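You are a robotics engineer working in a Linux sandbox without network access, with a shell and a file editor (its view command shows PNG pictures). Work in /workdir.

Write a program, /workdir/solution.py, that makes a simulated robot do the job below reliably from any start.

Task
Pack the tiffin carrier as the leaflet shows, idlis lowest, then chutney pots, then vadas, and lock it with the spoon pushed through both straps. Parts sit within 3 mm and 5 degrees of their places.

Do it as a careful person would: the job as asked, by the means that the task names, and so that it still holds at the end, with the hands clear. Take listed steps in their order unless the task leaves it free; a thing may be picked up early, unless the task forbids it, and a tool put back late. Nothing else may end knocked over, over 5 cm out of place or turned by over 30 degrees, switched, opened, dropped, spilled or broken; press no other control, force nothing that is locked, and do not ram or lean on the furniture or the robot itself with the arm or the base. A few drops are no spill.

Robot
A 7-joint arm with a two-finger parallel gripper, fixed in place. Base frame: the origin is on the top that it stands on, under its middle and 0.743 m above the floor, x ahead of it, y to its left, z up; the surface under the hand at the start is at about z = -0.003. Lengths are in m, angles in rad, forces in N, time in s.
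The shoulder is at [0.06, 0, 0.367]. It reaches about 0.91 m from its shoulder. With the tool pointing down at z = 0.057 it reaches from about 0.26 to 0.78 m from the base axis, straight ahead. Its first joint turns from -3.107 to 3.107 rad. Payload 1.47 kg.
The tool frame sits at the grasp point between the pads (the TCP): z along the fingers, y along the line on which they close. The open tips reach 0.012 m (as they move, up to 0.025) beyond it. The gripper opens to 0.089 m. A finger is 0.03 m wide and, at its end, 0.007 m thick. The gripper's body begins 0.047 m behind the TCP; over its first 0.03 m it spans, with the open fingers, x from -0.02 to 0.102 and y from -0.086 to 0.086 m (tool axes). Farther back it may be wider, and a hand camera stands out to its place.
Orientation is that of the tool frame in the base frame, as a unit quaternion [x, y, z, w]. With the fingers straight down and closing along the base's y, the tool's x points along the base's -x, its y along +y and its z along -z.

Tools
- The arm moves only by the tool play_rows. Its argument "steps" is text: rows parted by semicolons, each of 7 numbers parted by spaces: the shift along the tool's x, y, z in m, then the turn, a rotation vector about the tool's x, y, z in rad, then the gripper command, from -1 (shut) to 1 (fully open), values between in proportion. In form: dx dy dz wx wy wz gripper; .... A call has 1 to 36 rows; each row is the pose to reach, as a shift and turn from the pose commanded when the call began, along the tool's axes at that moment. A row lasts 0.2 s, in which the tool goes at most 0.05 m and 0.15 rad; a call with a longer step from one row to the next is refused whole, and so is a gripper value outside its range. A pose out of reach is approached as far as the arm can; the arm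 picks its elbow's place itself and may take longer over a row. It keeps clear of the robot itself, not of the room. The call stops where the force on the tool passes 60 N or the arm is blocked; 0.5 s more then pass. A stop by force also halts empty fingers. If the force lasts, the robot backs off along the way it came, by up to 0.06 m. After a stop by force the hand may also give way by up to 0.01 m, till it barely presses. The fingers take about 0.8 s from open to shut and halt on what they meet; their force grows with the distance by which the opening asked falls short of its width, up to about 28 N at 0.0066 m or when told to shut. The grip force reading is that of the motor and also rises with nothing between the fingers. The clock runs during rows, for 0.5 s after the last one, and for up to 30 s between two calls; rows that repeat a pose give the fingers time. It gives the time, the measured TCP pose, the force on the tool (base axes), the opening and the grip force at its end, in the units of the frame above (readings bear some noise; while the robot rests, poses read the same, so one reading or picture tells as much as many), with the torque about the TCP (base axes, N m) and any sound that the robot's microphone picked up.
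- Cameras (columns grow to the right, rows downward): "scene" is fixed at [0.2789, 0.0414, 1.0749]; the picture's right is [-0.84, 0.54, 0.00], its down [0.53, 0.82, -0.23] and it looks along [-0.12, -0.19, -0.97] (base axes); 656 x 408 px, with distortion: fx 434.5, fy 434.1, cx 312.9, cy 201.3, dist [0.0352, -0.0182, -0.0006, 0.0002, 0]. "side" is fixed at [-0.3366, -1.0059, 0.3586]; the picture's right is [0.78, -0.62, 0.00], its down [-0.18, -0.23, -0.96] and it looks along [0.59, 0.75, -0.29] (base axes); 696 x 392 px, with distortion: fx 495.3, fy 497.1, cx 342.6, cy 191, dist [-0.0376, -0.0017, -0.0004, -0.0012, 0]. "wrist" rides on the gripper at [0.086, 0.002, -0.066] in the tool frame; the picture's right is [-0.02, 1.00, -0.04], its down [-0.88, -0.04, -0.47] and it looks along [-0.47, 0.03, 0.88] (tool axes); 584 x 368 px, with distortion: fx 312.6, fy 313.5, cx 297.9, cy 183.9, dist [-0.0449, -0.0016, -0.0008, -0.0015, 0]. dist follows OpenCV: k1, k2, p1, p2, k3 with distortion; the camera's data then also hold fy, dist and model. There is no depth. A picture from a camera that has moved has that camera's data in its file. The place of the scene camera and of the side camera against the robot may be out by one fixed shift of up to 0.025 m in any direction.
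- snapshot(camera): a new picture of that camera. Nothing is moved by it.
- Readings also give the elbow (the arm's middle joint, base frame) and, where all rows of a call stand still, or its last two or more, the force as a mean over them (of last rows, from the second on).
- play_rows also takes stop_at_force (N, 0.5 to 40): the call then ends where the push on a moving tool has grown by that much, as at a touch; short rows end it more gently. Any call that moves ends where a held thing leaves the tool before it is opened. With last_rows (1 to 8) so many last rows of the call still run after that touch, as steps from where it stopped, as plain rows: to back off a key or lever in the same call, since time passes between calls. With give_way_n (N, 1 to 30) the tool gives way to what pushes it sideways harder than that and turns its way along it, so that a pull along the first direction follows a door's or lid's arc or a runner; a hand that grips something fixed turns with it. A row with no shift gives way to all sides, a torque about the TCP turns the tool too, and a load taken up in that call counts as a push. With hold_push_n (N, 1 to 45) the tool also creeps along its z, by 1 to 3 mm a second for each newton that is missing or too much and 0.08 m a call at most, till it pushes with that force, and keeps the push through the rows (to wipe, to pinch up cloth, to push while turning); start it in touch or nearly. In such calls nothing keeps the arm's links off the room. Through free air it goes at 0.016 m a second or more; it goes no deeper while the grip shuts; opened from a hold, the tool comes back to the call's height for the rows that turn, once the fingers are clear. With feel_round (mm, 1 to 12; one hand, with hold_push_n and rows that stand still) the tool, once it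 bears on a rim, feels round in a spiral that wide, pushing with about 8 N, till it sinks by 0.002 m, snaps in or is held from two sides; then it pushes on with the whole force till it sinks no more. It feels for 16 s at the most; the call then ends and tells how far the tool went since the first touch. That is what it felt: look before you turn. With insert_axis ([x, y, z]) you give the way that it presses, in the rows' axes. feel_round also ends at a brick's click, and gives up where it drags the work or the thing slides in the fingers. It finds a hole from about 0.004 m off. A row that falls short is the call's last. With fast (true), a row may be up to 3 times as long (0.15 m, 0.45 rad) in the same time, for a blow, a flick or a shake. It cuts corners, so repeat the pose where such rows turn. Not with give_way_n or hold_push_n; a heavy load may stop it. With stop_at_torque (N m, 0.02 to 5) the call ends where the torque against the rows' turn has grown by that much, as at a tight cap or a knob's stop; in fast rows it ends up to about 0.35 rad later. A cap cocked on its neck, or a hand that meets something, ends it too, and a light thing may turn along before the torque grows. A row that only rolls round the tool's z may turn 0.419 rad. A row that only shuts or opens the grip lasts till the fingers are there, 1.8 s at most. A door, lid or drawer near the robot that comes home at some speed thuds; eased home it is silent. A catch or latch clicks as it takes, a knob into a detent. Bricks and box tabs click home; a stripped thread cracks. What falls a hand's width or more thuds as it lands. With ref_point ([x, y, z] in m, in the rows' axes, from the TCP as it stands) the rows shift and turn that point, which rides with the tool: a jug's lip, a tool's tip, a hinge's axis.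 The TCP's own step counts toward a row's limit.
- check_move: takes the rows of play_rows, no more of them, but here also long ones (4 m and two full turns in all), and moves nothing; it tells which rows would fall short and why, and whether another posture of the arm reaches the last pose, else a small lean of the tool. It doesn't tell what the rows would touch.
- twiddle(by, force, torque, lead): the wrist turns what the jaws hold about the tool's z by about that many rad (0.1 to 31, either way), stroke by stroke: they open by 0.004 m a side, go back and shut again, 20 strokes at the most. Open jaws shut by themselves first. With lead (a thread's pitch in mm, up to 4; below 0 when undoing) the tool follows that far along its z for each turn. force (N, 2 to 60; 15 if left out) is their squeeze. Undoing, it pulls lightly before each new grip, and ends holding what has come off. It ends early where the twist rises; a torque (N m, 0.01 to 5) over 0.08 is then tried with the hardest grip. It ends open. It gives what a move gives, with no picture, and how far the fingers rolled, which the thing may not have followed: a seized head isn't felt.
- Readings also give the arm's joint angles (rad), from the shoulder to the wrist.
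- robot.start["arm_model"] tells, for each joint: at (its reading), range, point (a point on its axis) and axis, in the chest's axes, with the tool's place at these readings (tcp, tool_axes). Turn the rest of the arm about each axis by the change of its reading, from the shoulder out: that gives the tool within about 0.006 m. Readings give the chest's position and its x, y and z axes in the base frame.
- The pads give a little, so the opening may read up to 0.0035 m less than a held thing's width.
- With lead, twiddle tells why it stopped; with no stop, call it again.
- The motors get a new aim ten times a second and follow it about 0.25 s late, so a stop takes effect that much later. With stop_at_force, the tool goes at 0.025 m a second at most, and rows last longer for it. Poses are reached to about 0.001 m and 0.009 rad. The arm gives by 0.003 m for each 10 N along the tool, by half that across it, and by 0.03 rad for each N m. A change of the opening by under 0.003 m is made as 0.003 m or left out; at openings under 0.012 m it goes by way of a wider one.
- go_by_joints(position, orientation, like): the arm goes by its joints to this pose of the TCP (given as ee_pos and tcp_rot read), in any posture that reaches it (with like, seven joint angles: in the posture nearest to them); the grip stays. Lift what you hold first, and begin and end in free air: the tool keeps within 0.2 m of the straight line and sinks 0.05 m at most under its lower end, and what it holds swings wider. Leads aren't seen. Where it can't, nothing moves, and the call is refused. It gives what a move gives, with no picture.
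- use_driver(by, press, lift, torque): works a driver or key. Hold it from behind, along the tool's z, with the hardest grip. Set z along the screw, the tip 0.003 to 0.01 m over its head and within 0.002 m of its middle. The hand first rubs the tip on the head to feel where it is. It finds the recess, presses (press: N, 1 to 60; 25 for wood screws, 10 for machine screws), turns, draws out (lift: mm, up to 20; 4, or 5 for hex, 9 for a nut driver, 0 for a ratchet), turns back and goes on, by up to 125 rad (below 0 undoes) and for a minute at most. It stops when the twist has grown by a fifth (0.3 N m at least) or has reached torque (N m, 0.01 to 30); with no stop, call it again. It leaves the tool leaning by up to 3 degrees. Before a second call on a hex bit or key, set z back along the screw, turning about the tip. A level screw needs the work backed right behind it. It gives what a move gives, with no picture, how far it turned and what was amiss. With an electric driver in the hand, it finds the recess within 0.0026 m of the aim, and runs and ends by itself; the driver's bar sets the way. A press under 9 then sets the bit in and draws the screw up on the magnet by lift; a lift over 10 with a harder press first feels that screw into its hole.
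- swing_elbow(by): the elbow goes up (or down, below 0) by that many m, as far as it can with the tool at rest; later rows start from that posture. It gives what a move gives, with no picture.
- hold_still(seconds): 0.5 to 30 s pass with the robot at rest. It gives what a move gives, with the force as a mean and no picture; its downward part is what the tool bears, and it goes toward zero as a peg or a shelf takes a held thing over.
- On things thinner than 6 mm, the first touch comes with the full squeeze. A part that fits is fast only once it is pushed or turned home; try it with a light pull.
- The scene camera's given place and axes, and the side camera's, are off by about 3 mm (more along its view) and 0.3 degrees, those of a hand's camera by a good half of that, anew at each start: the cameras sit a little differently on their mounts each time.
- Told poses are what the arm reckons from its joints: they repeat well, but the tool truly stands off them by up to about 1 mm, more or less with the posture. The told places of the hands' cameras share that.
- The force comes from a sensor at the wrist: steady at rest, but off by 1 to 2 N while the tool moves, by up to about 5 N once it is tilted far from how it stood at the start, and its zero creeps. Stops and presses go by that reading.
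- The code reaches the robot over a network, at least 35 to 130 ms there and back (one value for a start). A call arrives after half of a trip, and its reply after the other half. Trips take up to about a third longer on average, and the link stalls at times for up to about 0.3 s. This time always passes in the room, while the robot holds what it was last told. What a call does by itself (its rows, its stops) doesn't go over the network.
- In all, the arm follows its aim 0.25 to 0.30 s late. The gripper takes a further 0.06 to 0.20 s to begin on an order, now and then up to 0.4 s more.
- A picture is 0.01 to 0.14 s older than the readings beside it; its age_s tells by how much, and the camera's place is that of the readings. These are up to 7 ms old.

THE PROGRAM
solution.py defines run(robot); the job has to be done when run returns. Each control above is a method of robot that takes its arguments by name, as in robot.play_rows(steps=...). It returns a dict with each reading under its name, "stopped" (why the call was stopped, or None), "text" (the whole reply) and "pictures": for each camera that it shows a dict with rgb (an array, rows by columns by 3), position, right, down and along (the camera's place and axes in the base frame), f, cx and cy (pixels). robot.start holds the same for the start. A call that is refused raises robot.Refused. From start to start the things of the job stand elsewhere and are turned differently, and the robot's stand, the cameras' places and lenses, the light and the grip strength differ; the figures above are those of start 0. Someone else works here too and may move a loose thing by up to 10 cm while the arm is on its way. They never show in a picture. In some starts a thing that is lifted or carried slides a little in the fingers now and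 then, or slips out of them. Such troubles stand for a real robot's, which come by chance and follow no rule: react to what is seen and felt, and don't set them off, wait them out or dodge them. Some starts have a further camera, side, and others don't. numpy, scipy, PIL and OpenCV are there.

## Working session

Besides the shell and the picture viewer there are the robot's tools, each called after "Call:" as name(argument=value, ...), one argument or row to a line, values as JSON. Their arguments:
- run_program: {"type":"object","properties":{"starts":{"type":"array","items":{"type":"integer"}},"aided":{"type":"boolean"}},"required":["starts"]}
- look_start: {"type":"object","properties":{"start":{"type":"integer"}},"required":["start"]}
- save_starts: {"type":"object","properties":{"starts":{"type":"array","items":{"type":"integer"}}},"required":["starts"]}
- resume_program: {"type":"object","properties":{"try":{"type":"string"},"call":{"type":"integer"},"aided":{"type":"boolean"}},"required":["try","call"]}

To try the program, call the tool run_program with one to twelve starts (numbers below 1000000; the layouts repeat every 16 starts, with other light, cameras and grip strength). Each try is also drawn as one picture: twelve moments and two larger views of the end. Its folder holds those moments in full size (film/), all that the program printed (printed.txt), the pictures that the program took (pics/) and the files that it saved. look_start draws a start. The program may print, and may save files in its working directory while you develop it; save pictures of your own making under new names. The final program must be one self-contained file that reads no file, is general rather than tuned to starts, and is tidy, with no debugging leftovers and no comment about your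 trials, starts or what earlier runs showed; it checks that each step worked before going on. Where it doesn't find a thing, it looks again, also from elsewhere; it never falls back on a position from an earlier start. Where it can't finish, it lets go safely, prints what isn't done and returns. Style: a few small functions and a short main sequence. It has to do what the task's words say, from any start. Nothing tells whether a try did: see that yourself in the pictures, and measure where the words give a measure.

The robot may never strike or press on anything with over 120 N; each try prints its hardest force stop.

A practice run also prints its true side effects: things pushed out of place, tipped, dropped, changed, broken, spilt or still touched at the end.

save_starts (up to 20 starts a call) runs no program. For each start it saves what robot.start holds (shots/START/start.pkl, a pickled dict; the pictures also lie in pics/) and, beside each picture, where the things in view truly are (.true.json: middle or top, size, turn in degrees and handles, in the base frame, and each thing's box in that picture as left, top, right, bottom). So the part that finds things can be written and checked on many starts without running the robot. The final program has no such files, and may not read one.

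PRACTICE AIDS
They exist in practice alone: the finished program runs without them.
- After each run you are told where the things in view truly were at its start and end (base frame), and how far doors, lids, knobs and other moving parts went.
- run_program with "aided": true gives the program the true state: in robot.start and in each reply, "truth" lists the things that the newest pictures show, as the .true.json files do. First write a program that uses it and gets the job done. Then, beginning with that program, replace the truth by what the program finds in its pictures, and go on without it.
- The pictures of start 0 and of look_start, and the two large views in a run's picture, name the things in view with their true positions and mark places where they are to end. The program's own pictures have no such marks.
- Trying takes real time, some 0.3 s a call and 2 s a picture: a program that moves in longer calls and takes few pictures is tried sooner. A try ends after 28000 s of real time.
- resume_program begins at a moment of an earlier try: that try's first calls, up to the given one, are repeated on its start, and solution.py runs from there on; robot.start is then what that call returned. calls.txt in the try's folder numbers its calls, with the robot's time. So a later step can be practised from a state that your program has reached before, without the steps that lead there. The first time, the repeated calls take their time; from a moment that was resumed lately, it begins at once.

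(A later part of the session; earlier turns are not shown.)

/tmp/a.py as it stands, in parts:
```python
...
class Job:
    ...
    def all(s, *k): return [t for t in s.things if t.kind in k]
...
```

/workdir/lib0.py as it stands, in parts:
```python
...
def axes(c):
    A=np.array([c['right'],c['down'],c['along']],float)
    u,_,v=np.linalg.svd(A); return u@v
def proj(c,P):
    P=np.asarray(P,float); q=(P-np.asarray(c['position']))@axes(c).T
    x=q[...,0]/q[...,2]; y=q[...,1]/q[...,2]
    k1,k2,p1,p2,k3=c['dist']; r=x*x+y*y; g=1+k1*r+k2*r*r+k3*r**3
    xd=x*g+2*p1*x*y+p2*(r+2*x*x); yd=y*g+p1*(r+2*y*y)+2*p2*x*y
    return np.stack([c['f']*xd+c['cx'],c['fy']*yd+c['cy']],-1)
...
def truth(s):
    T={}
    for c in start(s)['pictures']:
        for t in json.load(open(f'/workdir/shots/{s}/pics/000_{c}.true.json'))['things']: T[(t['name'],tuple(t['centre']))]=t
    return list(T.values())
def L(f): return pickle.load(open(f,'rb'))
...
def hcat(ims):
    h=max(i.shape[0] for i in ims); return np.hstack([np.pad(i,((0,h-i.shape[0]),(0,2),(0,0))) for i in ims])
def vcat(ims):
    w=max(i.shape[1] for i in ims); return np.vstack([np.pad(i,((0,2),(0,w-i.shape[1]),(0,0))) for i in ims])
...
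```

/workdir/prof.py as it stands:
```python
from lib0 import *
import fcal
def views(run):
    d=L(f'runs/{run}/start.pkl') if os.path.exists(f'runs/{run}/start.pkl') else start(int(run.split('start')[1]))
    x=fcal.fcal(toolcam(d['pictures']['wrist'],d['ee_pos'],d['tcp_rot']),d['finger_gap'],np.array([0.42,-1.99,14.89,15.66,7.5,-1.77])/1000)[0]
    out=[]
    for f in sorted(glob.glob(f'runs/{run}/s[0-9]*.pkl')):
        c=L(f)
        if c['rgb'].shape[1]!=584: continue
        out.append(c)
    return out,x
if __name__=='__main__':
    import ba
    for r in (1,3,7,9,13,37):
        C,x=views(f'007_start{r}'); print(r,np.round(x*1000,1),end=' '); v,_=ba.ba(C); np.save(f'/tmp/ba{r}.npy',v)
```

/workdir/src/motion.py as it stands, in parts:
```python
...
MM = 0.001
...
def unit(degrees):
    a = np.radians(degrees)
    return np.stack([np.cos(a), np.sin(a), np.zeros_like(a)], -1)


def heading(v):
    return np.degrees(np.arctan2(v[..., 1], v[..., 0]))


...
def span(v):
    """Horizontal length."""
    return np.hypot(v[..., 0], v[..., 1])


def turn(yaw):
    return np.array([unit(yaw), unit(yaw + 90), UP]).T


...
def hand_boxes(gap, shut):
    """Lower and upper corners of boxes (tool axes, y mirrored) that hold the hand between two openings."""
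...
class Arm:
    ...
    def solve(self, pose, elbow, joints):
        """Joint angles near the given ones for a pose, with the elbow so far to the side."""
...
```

View /workdir/v/a.png

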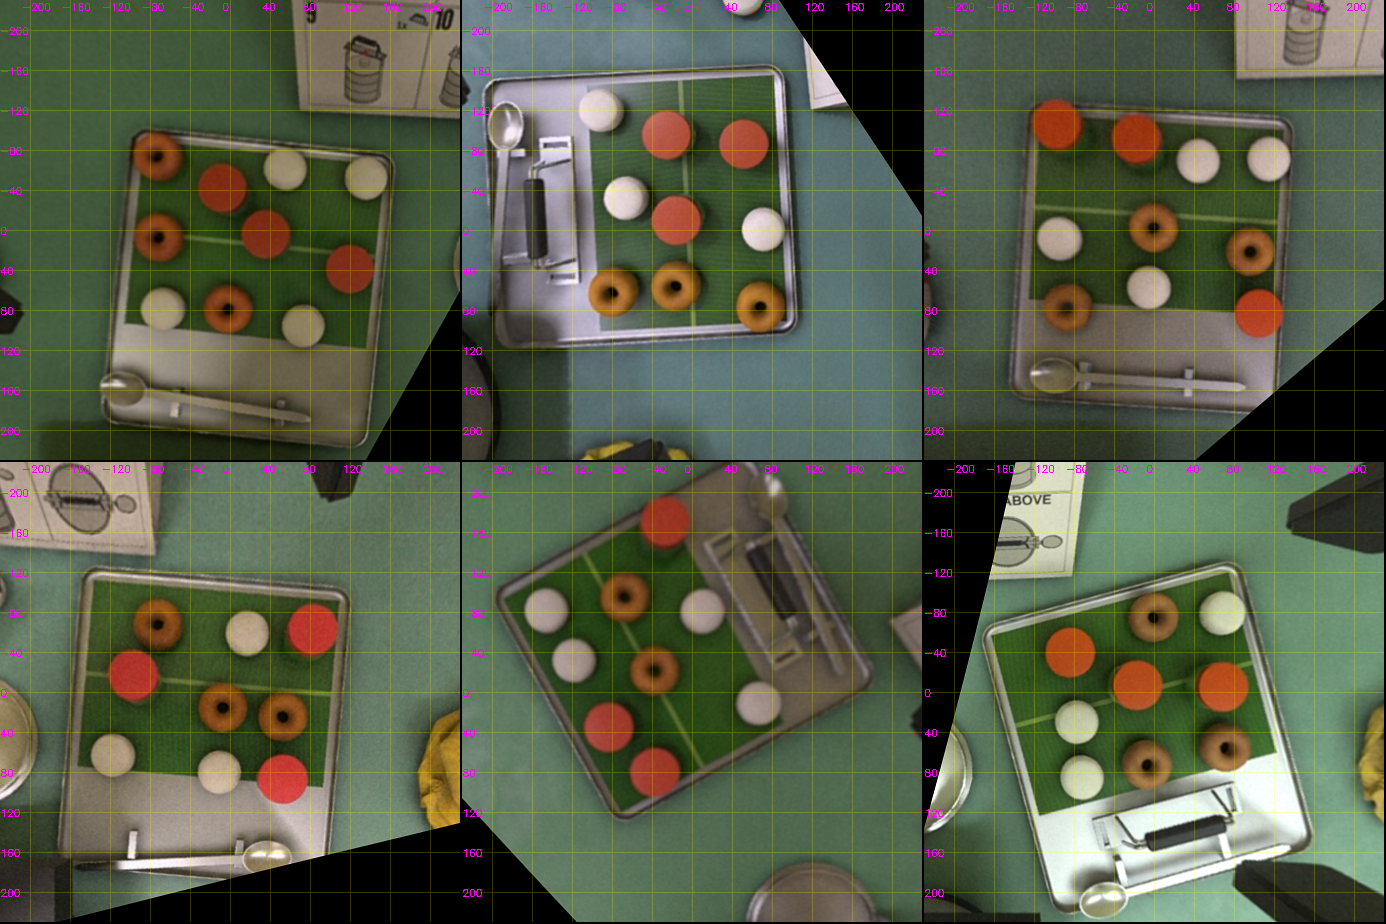

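```bash
cd /workdir && cat > src/shapes.py <<'E'


# Shapes are in nominal millimetres from the middle of a thing's foot; the true scale is measured.
# An edge is a set of rows: point, direction, the half widths of its rounding, and the side it is seen from.
BOTH, NEAR, FAR = 0, 1, -1
BINS = 12
RED, BROWN, PALE, DARK, GREEN, HOLE = range(BINS, BINS + 6)
Shape = namedtuple("Shape", "edges patches body")


def ring(r, z, n=48, side=BOTH, rounding=(0, 0), x=0, squash=1.0):
    out, along = unit(np.arange(n) * 360 / n), unit(np.arange(n) * 360 / n + 90) * [1, squash, 1]
    return np.c_[r * out * [1, squash, 1] + [x, 0, z], along / span(along)[:, None], np.tile([*rounding, side], (n, 1))]


def line(a, b, n, side=BOTH, rounding=(0, 0)):
    way = np.subtract(b, a)
    return np.c_[a + (np.arange(n)[:, None] + 0.5) / n * way,
                 np.tile([*way / np.linalg.norm(way), *rounding, side], (n, 1))]


def box(x0, x1, y, z, nx, ny, side=BOTH):
    corners = [(x0, -y, z), (x1, -y, z), (x1, y, z), (x0, y, z), (x0, -y, z)]
    return np.vstack([line(a, b, n, side) for a, b, n in zip(corners, corners[1:], (nx, ny, nx, ny))])


def twice(*edges):
    """The edges and their copies half a turn round."""
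    edges = np.vstack(edges)
    return np.vstack([edges, edges * [-1, -1, 1, -1, -1, 1, 1, 1, 1]])


def shape(edges, patches=(), body=()):
    patches = [np.c_[edge[:, :3], np.full(len(edge), colour)] for colour, edge in patches]
    return Shape(np.vstack(edges), np.vstack([np.zeros((0, 4)), *patches]), np.vstack(body or edges)[:, :3])


SHAPES = {
    "tin": shape([ring(62.1, 45.5), ring(58.5, 45.5), ring(58, 6, 32, FAR)],
                 body=[ring(r, z, 100) for r in (58.5, 62) for z in (46, 34, 22)]),
    "lid": shape([ring(62.3, 8, 64), ring(14, 26, 20)], body=[ring(62, 9, 100), ring(14, 28, 24)]),
    "base": shape([ring(67, 3), ring(61.5, 9), ring(58.5, 9)]),
    "frame": shape([ring(67, 3), ring(61.5, 9), ring(58.5, 9),
                    twice(line((66, 11, 15), (66, 11, 169), 14), line((66, -11, 15), (66, -11, 169), 14))],
                   body=[twice(*[line((x, y, 0), (x, y, 178), 30) for x in (64.5, 67.5) for y in (-11, 0, 11)]),
                         ring(67, 4, 80), ring(61, 10, 80)]),
    "idli": shape([ring(10, 10, 32, rounding=(11, 9))], [(PALE, ring(11, 18, 10))],
                  [ring(21, 10, 36), ring(20, 15, 36), ring(16, 18, 24), ring(8, 20, 12)]),
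    "vada": shape([ring(14, 10, 32, rounding=(10, 10))], [(BROWN, ring(15, 19, 12)), (HOLE, ring(1, 14, 6))],
                  [ring(24, 10, 36), ring(22.5, 15, 36), ring(16, 20, 24)]),
    "pot": shape([ring(22, 26, 32, rounding=(1, 4))], [(RED, ring(15, 30, 12)), (RED, ring(2, 30, 6))],
                 [ring(23, z, 36) for z in (30, 20, 10)] + [ring(12, 30, 16)]),
    "handle": shape([box(-74, 74, 16.25, 3, 14, 5), twice(box(63.2, 68.8, 12.3, 4, 1, 4)),
                     twice(line((-34, 0, 42), (34, 0, 42), 12, rounding=(7, 7)))],
                    [(DARK, line((-33, 0, 42), (33, 0, 42), 15))],
                    [box(-74, 74, 16, 4, 30, 8), box(-42, 42, 7, 47, 20, 3), box(-52, 52, 9, 25, 20, 4)]),
}


class Thing:
    def __init__(self, kind, p, yaw=0.0, score=0.0):
        self.kind, self.p, self.axes, self.score = kind, np.array(p, float), turn(yaw), score

    @property
    def yaw(self):
        return heading(self.axes[:, 0])

    @property
    def tilt(self):
        return np.degrees(np.arccos(min(self.axes[2, 2], 1)))

    def place(self, points, scale):
        return self.p + np.asarray(points) * scale @ self.axes.T
E
cat > src/vision.py <<'E'


def ramp(value, low, high):
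    return np.clip((value - low) / (high - low), 0, 1)


def sample(image, pixels):
    pixels = pixels.astype(np.float32)
    return cv2.remap(image, pixels[..., 0], pixels[..., 1], cv2.INTER_LINEAR, borderMode=cv2.BORDER_REPLICATE)


class View:
    """A picture without its distortion, with maps of its edges by direction and of its colours."""

    def __init__(self, picture, arm=None, mount=np.zeros(6)):
        self.lens = np.array([[picture["f"], 0, picture["cx"]],
                              [0, picture.get("fy", picture["f"]), picture["cy"]], [0, 0, 1]])
        height, width = picture["rgb"].shape[:2]
        dist = np.array(picture.get("dist", np.zeros(5)), float)
        maps = cv2.initUndistortRectifyMap(self.lens, dist, None, self.lens, (width, height), cv2.CV_32FC1)
        rgb = cv2.remap(np.asarray(picture["rgb"], np.uint8), *maps, cv2.INTER_CUBIC, borderMode=cv2.BORDER_REPLICATE)
        self.rgb = cv2.GaussianBlur(rgb.astype(np.float32), (0, 0), 0.7)
        self.tone = np.sqrt(self.rgb + 10)
        u, _, v = np.linalg.svd([picture["right"], picture["down"], picture["along"]])
        self.told = np.array(picture["position"]), u @ v
        self.tool = arm.axes if arm else np.eye(3)
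        self.remount(mount)
        self.clear = np.pad(np.ones((height - 6, width - 6), np.uint8), 3)
        if arm:
            self.mask_hand(arm)
        self.maps = (np.concatenate([self.edge_maps(), self.colour_maps()]) * self.clear * 100).astype(np.int8)

    def remount(self, mount):
        """Corrects the told place and axes by a shift and a turn along the tool's axes."""
        self.p = self.told[0] + self.tool @ mount[:3]
        self.matrix = self.lens @ Rotation.from_rotvec(self.tool @ mount[3:]).apply(self.told[1])

    def project(self, points):
        q = (points - self.p) @ self.matrix.T
        return q[..., :2] / np.maximum(q[..., 2:], MM)

    def mask_hand(self, arm):
        for low, high in list(zip(*hand_boxes(arm.gap, arm.gap)))[:7]:
            corners = np.array(list(itertools.product(*zip(np.maximum(low, [-1, arm.gap / 2, -1]) - MM, high + MM))))
            for mirror in ([1, 1, 1], [1, -1, 1]):
                hull = cv2.convexHull(self.project(arm.p + corners * mirror @ self.tool.T).astype(np.int32))
                cv2.fillConvexPoly(self.clear, hull, 0)

    def edge_maps(self):
        gx, gy = (cv2.Scharr(self.tone, cv2.CV_32F, i, 1 - i, scale=1 / 32) for i in (1, 0))
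        a, b = (gx * gx - gy * gy).sum(2), (2 * gx * gy).sum(2)
        size = np.sqrt(np.hypot(a, b))
        ridge = size / np.hypot(cv2.dilate(size, np.ones((3, 3))), 2.5 * np.median(size) + 0.01)
        normal = np.arctan2(b, a) / 2
        fits = [np.sin(normal - np.float32(k * np.pi / BINS)) ** 2 for k in range(BINS)]
        return [ridge ** 2 * ((fit * fit) ** 2 - 0.27) / 0.73 for fit in fits]

    def colour_maps(self):
        r, g, b = cv2.split(self.rgb + 10)
        top, warm = np.maximum(np.maximum(r, g), b), (r - g) / (r + g)
        vivid = 1 - np.minimum(np.minimum(r, g), b) / top
        light = top / np.median(top)
        return [ramp(warm, 0.22, 0.36),
                ramp(warm, 0.08, 0.15) * ramp(warm, 0.48, 0.33) * ramp((g - b) / r, 0.03, 0.15),
                ramp(vivid, 0.5, 0.35) * ramp(warm, -0.09, -0.04) * ramp(light, 0.5, 1.2),
                ramp(light, 0.85, 0.6) * ramp(vivid, 0.4, 0.25),
                ramp((g - np.maximum(r, b)) / g, 0.08, 0.2),
                ramp(r / cv2.dilate(r, np.ones((15, 15))), 0.85, 0.6) * ramp(warm, -0.15, 0)]

    def cells(self, x, y):
        """Flat indices of pixels; those outside fall on the masked border."""
        height, width = self.clear.shape
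        return np.clip(y + 0.5, 0, height - 1).astype(np.int32) * width + np.clip(x + 0.5, 0, width - 1).astype(np.int32)

    def outline(self, thing, scale):
        """The points of a thing's edges that face the camera, and their directions in the picture."""
        edges = SHAPES[thing.kind].edges
        points, along = thing.place(edges[:, :3], scale), edges[:, 3:6] @ thing.axes.T
        up = thing.axes[:, 2]
        out = np.cross(along, up)
        facing, above = ((self.p - points) * out).sum(1), (self.p - points) @ up
        a, b = edges[:, 6] * scale, edges[:, 7] * scale
        graze = np.arctan2(-b * facing, a * above)
        points = points + (a * np.cos(graze))[:, None] * out + (b * np.sin(graze))[:, None] * up
        shown = (edges[:, 8] == BOTH) | (edges[:, 8] * facing > 0.08 * above)
        points, along = points[shown], along[shown]
        way = self.project(points + along * MM / 10) - self.project(points)
        return points, way / (span(way)[:, None] + 1e-12)

    def evidence(self, thing, scale, shifts):
        """For each shift of the thing, how much of its look is found, and how much of it could be seen."""
        points, way = self.outline(thing, scale)
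        patches = SHAPES[thing.kind].patches
        layer = np.r_[np.round(heading(way) / 180 * BINS) % BINS, patches[:, 3]].astype(np.int32)
        points = np.vstack([points, thing.place(patches[:, :3], scale)])
        x, y, z = (np.add.outer(a, b) for a, b in zip(np.float32(self.matrix @ shifts.T),
                                                      np.float32(self.matrix @ (points - self.p).T)))
        z = np.maximum(z, 1e-6)
        cells = self.cells(x / z, y / z)
        found = self.maps.take(cells + layer * self.clear.size).sum(1) / 100
        return np.array([found, self.clear.take(cells).sum(1)]) / len(points)

    def shows(self, p, margin=0.0):
        x, y, z = self.matrix @ (p - self.p)
        height, width = self.clear.shape
        pad = 1.5 * margin * self.lens[0, 0]
        return z > 0.02 and -pad < x < width * z + pad and -pad < y < height * z + pad

    def misfit(self, points, way, reach):
        """For outline points: how many pixels off the nearest edge lies, pixels per metre of shift, and a weight."""
        normal, pixels = way[:, ::-1] * [-1, 1], self.project(points)
        steps = np.arange(-reach - 1, reach + 1.01, 0.25)
        across = pixels[:, None] + steps[:, None] * normal[:, None]
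        profile = sum(sample(self.tone, across + k * way[:, None]) for k in (-1.5, 0, 1.5)) / 3
        slope = cv2.GaussianBlur(np.linalg.norm(profile[:, 4:] - profile[:, :-4], axis=2), (5, 1), 1.2)
        before, mid, after, steps = slope[:, 1:-3], slope[:, 2:-2], slope[:, 3:-1], steps[4:-4]
        peaks = mid * (mid >= before) * (mid > after)
        best = np.argmax(np.sqrt(peaks) * np.exp(-0.7 * (steps / reach) ** 2), 1)
        strength = peaks[np.arange(len(best)), best]
        rates = np.stack([((self.project(points + d) - pixels) * normal).sum(1) for d in np.eye(3) * 1e-5], 1) / 1e-5
        return steps[best], rates, ramp(strength, 0.08, 0.4) * self.clear.take(self.cells(*pixels.T))


def robust_step(jacobian, errors, weights, offset, spread):
    """The change that best explains pixel errors, for unknowns that are offset from a guess of known spread."""
    step = np.zeros(len(spread))
    for width in (2.0, 1.0, 0.7, 0.5):
        weighted = jacobian.T * weights / (1 + ((errors - jacobian @ step) / width) ** 2)
        step = np.linalg.solve(weighted @ jacobian + np.diag(spread ** -2.0), weighted @ errors - offset / spread ** 2)
    return step


def match(thing, views, scale, shifts=np.zeros((1, 3))):
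    """How well the pictures show the thing at each shift, from 0 to about 1."""
    found, seen = sum(view.evidence(thing, scale, shifts) for view in views)
    return found / np.maximum(seen + 0.1, 0.6)


def refine(thing, views, scale, spread, reaches=(3, 2, 1.5)):
    """Fits a thing to the edges; spread is how far it may shift (mm, level and up) and turn (degrees, tilt and yaw)."""
    spread = np.r_[np.repeat(spread[:2], [2, 1]) * MM, np.radians(np.repeat(spread[2:], [2, 1]))] + 1e-7
    offset = np.zeros(6)
    for reach in reaches:
        rows = []
        for view in views:
            points, way = view.outline(thing, scale)
            errors, rates, weights = view.misfit(points, way, reach)
            rows.append(np.c_[rates, np.cross(points - thing.p, rates), errors, weights])
        rows = np.vstack(rows)
        step = robust_step(rows[:, :6], rows[:, 6], rows[:, 7], offset, spread)
        offset += step
        thing.p, thing.axes = thing.p + step[:3], Rotation.from_rotvec(step[3:]).as_matrix() @ thing.axes
    thing.score = match(thing, views, scale)[0]
    return thing


def square(half, step):
    ticks = np.arange(-round(half / step), round(half / step) + 1) * step
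    return np.array([(x, y, 0) for x in ticks for y in ticks])


def search(kind, views, scale, centre, radius, step, yaws=(0.0,), keep=1, apart=0.03):
    """The best places, well apart, for a thing of this kind within a radius of the centre."""
    shifts, found = square(min(radius, 10 * step), step), []
    for tile in centre + square(radius, 21 * step):
        showing = [view for view in views if view.shows(tile, 0.06)]
        for yaw in yaws if showing and span(tile - centre) < radius + 10 * step else ():
            scores = match(Thing(kind, tile, yaw), showing, scale, shifts)
            for _ in range(min(keep, 2)):
                best = scores.argmax()
                found.append((scores[best], tile + shifts[best], yaw))
                scores = scores * (span(shifts - shifts[best]) > apart)
    things = []
    for score, p, yaw in sorted(found, key=lambda f: -f[0]):
        if len(things) < keep and all(span(p - other.p) > apart for other in things):
            things.append(Thing(kind, p, yaw, score))
    return things
E
cat > vt.py <<'E'
import sys,types,time
from lib0 import *
m=types.ModuleType('m'); 
def load(*parts):
    src=''.join(open(f'/workdir/src/{p}.py').read() for p in parts); open('/tmp/mm.py','w').write(src); exec(compile(src,'/tmp/mm.py','exec'),m.__dict__)
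    m.Thing.__repr__=lambda s:'%s%s y%.1f t%.1f s%.2f'%(s.kind,np.round(s.p*1000,1),s.yaw,s.tilt,s.score)
load('motion','shapes','vision')
np.set_printoptions(precision=2,suppress=True,linewidth=170)
def view(c,mount=np.zeros(6)):
    a=types.SimpleNamespace(p=np.array(c['ee']),axes=Rot.from_quat(c['rot']).as_matrix(),gap=c['gap']); v=m.View(c,a,mount); v.c=c; v.arm=a; return v
def things(T): return [m.Thing(t['name'].split()[-1],[*t['centre'][:2],t['foot_top_z'][0]],t['yaw']) for t in T]
def survey(r,idx=None):
    mt=np.load(f'/tmp/ba{r}.npy'); C=[L(f) for f in sorted(glob.glob(f'/workdir/runs/007_start{r}/s[0-9]*.pkl'))]
    T=truth(r); u=[t for t in T if 'frame' in t['name']][0]['size'][2]/175
    return [view(c,mt) for i,c in enumerate(C) if idx is None or i in idx],things(T),u
def draw(v,ths,u,zoom=3,crop=True,pad=8,size=None):
    U=[v.project(v.outline(t,u)[0]) for t in ths]; A=np.vstack(U); H,W=v.clear.shape
    x0,y0=np.clip(A.min(0)-pad,0,[W-20,H-20]).astype(int) if crop else (0,0); x1,y1=np.clip(A.max(0)+pad,20,[W,H]).astype(int) if crop else (W,H)
    if size: zoom=size/max(x1-x0,y1-y0)
    im=cv2.resize(((v.rgb[y0:y1,x0:x1,::-1]/255)**.75*255).astype(np.uint8),None,fx=zoom,fy=zoom,interpolation=cv2.INTER_CUBIC)
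    for p,ok in zip(A,v.clear.take(v.cells(*A.T))): cv2.circle(im,tuple((((p-[x0,y0]+.5)*zoom-.5)*16).clip(-1e6,1e6).astype(int).tolist()),18,(0,0,255) if ok else (255,0,0),-1,cv2.LINE_AA,4)
    return im
E
cat > /tmp/t.py <<'E'
from vt import *
import matplotlib
E
python -c "import matplotlib" ; cat > t1.py <<'E'
from vt import *
# oriented edge evidence over (r,z) for near/far sides
K={'tin':(52,68,-4,52),'lid':(4,68,-4,32),'frame':(52,72,-6,16),'pot':(16,28,-4,36)}
acc={}
for r in (1,3,7,9,37):
    V,T,u=survey(r,range(6,17))
    for t in T:
        if t.kind not in K: continue
        vs=[v for v in V if v.shows(t.p)]
        m.refine(t,vs,u,(2,0,0,3))
        r0,r1,z0,z1=K[t.kind]; R,Zs=np.meshgrid(np.arange(r0,r1,.25),np.arange(z1,z0,-.5))
        for v in vs:
            g=np.dstack([cv2.Scharr(v.tone,cv2.CV_32F,i,1-i,scale=1/32) for i in (1,0)])
            for a in range(0,360,10):
                o=m.unit(a); P=t.p+(R[...,None]*o+Zs[...,None]*m.UP)*u; U=v.project(P)
                if not v.clear.take(v.cells(U[...,0],U[...,1])).all(): continue
                c=P[P.shape[0]//2,-1]; w=v.project(c+1e-4*m.unit(a+90))-v.project(c); w/=np.linalg.norm(w)
                G=m.sample(g,U); e=np.linalg.norm(-G[...,:3]*w[1]+G[...,3:]*w[0],axis=2); e=e/(e.max()+.1)
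                f=(v.p-c)@o/(v.p-c)[2]
                k=(t.kind,int(f>0)); acc[k]=acc.get(k,0)+e*(.15+abs(f))
ims=[]
for k in sorted(acc):
    a=acc[k]; im=cv2.applyColorMap(cv2.resize(((a/a.max())**2*255).astype(np.uint8),None,fx=2.5,fy=5,interpolation=cv2.INTER_CUBIC),cv2.COLORMAP_INFERNO); r0,r1,z0,z1=K[k[0]]
    from scipy.ndimage import maximum_filter
    pk=np.argwhere((a==maximum_filter(a,7))&(a>.5*a.max())); print(k,[(float(r0+j*.25),float(z1-i*.5),round(float(a[i,j]/a.max()),2)) for i,j in pk])
    cv2.putText(im,str(k),(0,10),0,.4,(255,255,255)); ims.append(im)
cv2.imwrite('v/a.png',vcat([hcat(ims[:2]+ims[4:]),hcat(ims[2:4])]))
E
time python t1.py
```

```text
('frame', 0) [(55.5, 13.0, 0.69), (61.0, 7.5, 0.85), (58.0, 5.0, 0.92), (67.5, 3.0, 1.0), (63.5, -0.5, 0.79), (67.75, -5.5, 0.79)]
('frame', 1) [(68.0, 16.0, 0.53), (61.5, 9.0, 0.58), (67.25, 4.0, 1.0)]
('lid', 0) [(15.5, 25.5, 0.72), (66.25, 13.0, 0.51), (67.75, 11.0, 0.52), (62.0, 8.5, 1.0), (4.0, -3.5, 0.63), (10.25, -3.5, 0.55)]
('lid', 1) [(13.75, 25.0, 0.86), (15.5, 10.0, 0.71), (62.0, 8.0, 1.0)]
('pot', 0) [(23.0, 30.0, 1.0)]
('pot', 1) [(23.5, 31.0, 1.0), (22.75, 23.5, 0.95)]
('tin', 0) [(62.25, 46.0, 1.0)]
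('tin', 1) [(62.25, 44.5, 1.0), (61.5, 6.5, 0.71)]Traceback (most recent call last):
  File "<string>", line 1, in <module>
    import matplotlib
ModuleNotFoundError: No module named 'matplotlib'

real	0m7.352s
user	0m7.229s
sys	0m0.421s
```

View /workdir/v/a.png

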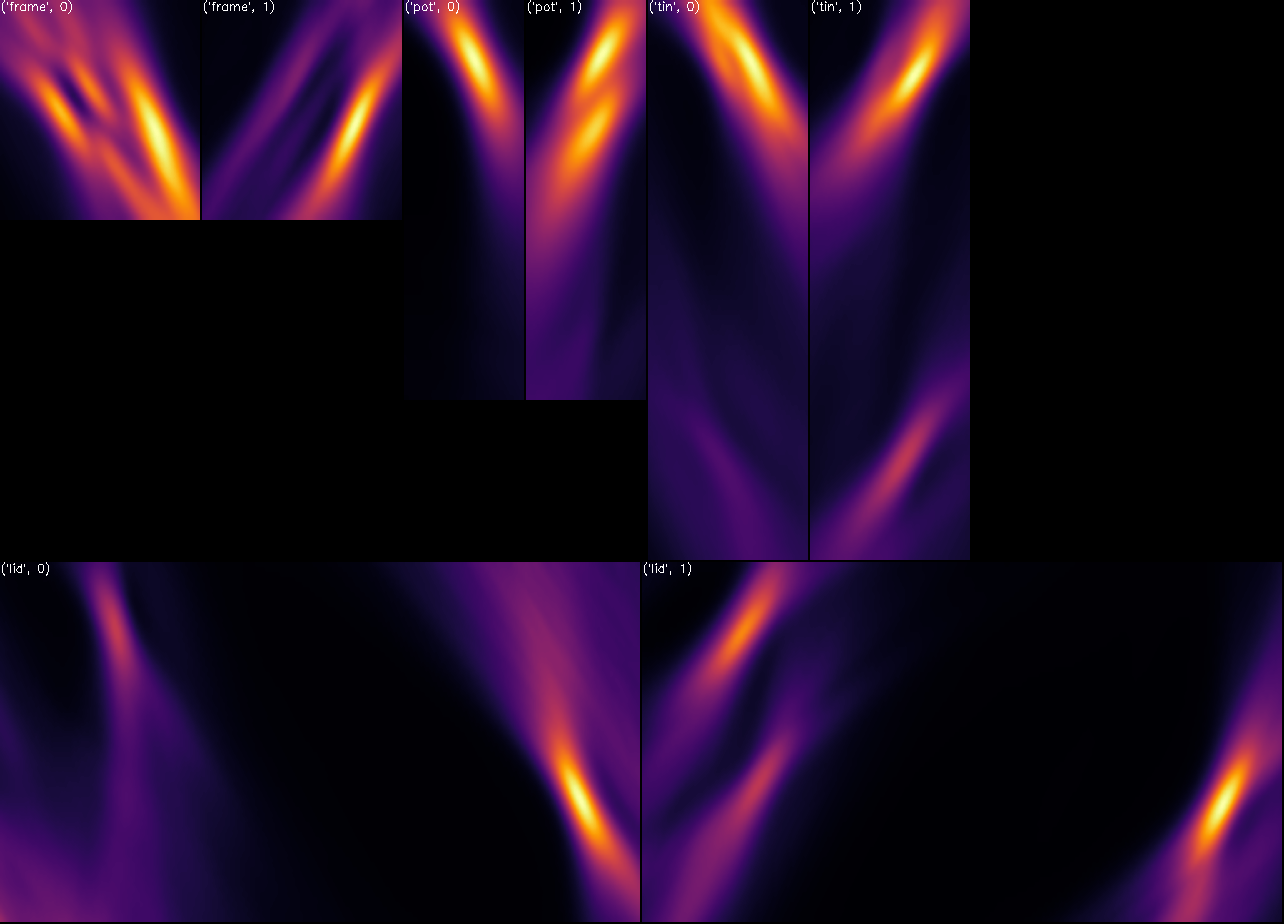

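```bash
cd /workdir && cat > t2.py <<'E'
from vt import *
import prof
ims=[]
for run,sel in (('015_start7',[(1,'tin'),(3,'tin'),(5,'frame'),(9,'frame'),(51,'lid'),(60,'handle'),(60,'pot'),(60,'vada'),(62,'idli'),(58,'frame')]),('011_start3',[(12,'vada'),(5,'idli'),(13,'idli'),(12,'pot'),(4,'frame')])):
    C,x=prof.views(run); r=int(run.split('start')[1]); mt=np.load(f'/tmp/ba{r}.npy'); u=[t for t in truth(r) if 'frame' in t['name']][0]['size'][2]/175
    for i,k in sel:
        v=view(C[i],mt); t=min([t for t in things(C[i]['truth']) if t.kind==k],key=lambda t:np.linalg.norm(t.p-v.p*.5-v.arm.p*.5)); p=t.p
        m.refine(t,[v],u,(2,.5,.5,1),(6,4,3,2)); print(t,(t.p-p)*1000)
        ims.append(draw(v,[t],u,size=300))
cv2.imwrite('v/b.png',tile(ims,5))
E
python t2.py
```

```text
tin[693.1 -97.1  -1. ] y-73.0 t0.4 s0.30 [ 0.1  -0.06  0.04]
tin[693.6 -98.3  49.2] y-74.0 t0.2 s0.31 [ 0.61 -1.32  0.23]
frame[ 494.9 -213.2   -4.9] y-164.2 t0.9 s0.12 [-0.07 -0.23  0.09]
frame[ 494.5 -214.3   -5.2] y-165.3 t0.7 s0.31 [-0.51 -1.26 -0.21]
lid[ 694.  -230.3   -0.5] y-137.0 t0.5 s0.47 [-0.96 -0.28  0.48]
handle[ 205.5 -176.4   -0.9] y3.9 t0.3 s0.58 [-0.45 -0.43  0.14]
pot[ 280.7 -286.    -0.6] y-122.0 t0.2 s0.70 [-0.3  -0.96  0.42]
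vada[ 129.5 -232.6   -0.8] y-99.0 t0.1 s0.79 [-1.51 -0.6   0.15]
idli[ 302.8 -218.8   -0.9] y2.0 t0.0 s0.53 [-1.24 -1.8   0.1 ]
frame[ 494.9 -213.7   -5. ] y-165.1 t0.3 s0.12 [-0.07 -0.66  0.  ]
vada[ 273.5 -329.5   -0.2] y3.0 t0.5 s0.61 [-1.51 -0.48  0.81]
idli[ 233.6 -150.2   -0.3] y138.0 t0.4 s0.51 [-0.39 -1.2   0.73]
idli[ 362.9 -291.5   48.1] y51.0 t0.0 s0.34 [-1.06  0.49  0.14]
pot[ 358.8 -357.2    0.4] y65.0 t0.5 s0.72 [-0.16 -1.24  1.42]
frame[251.9   8.3  -5.1] y-176.8 t0.4 s0.23 [-0.1  -1.7  -0.13]
```

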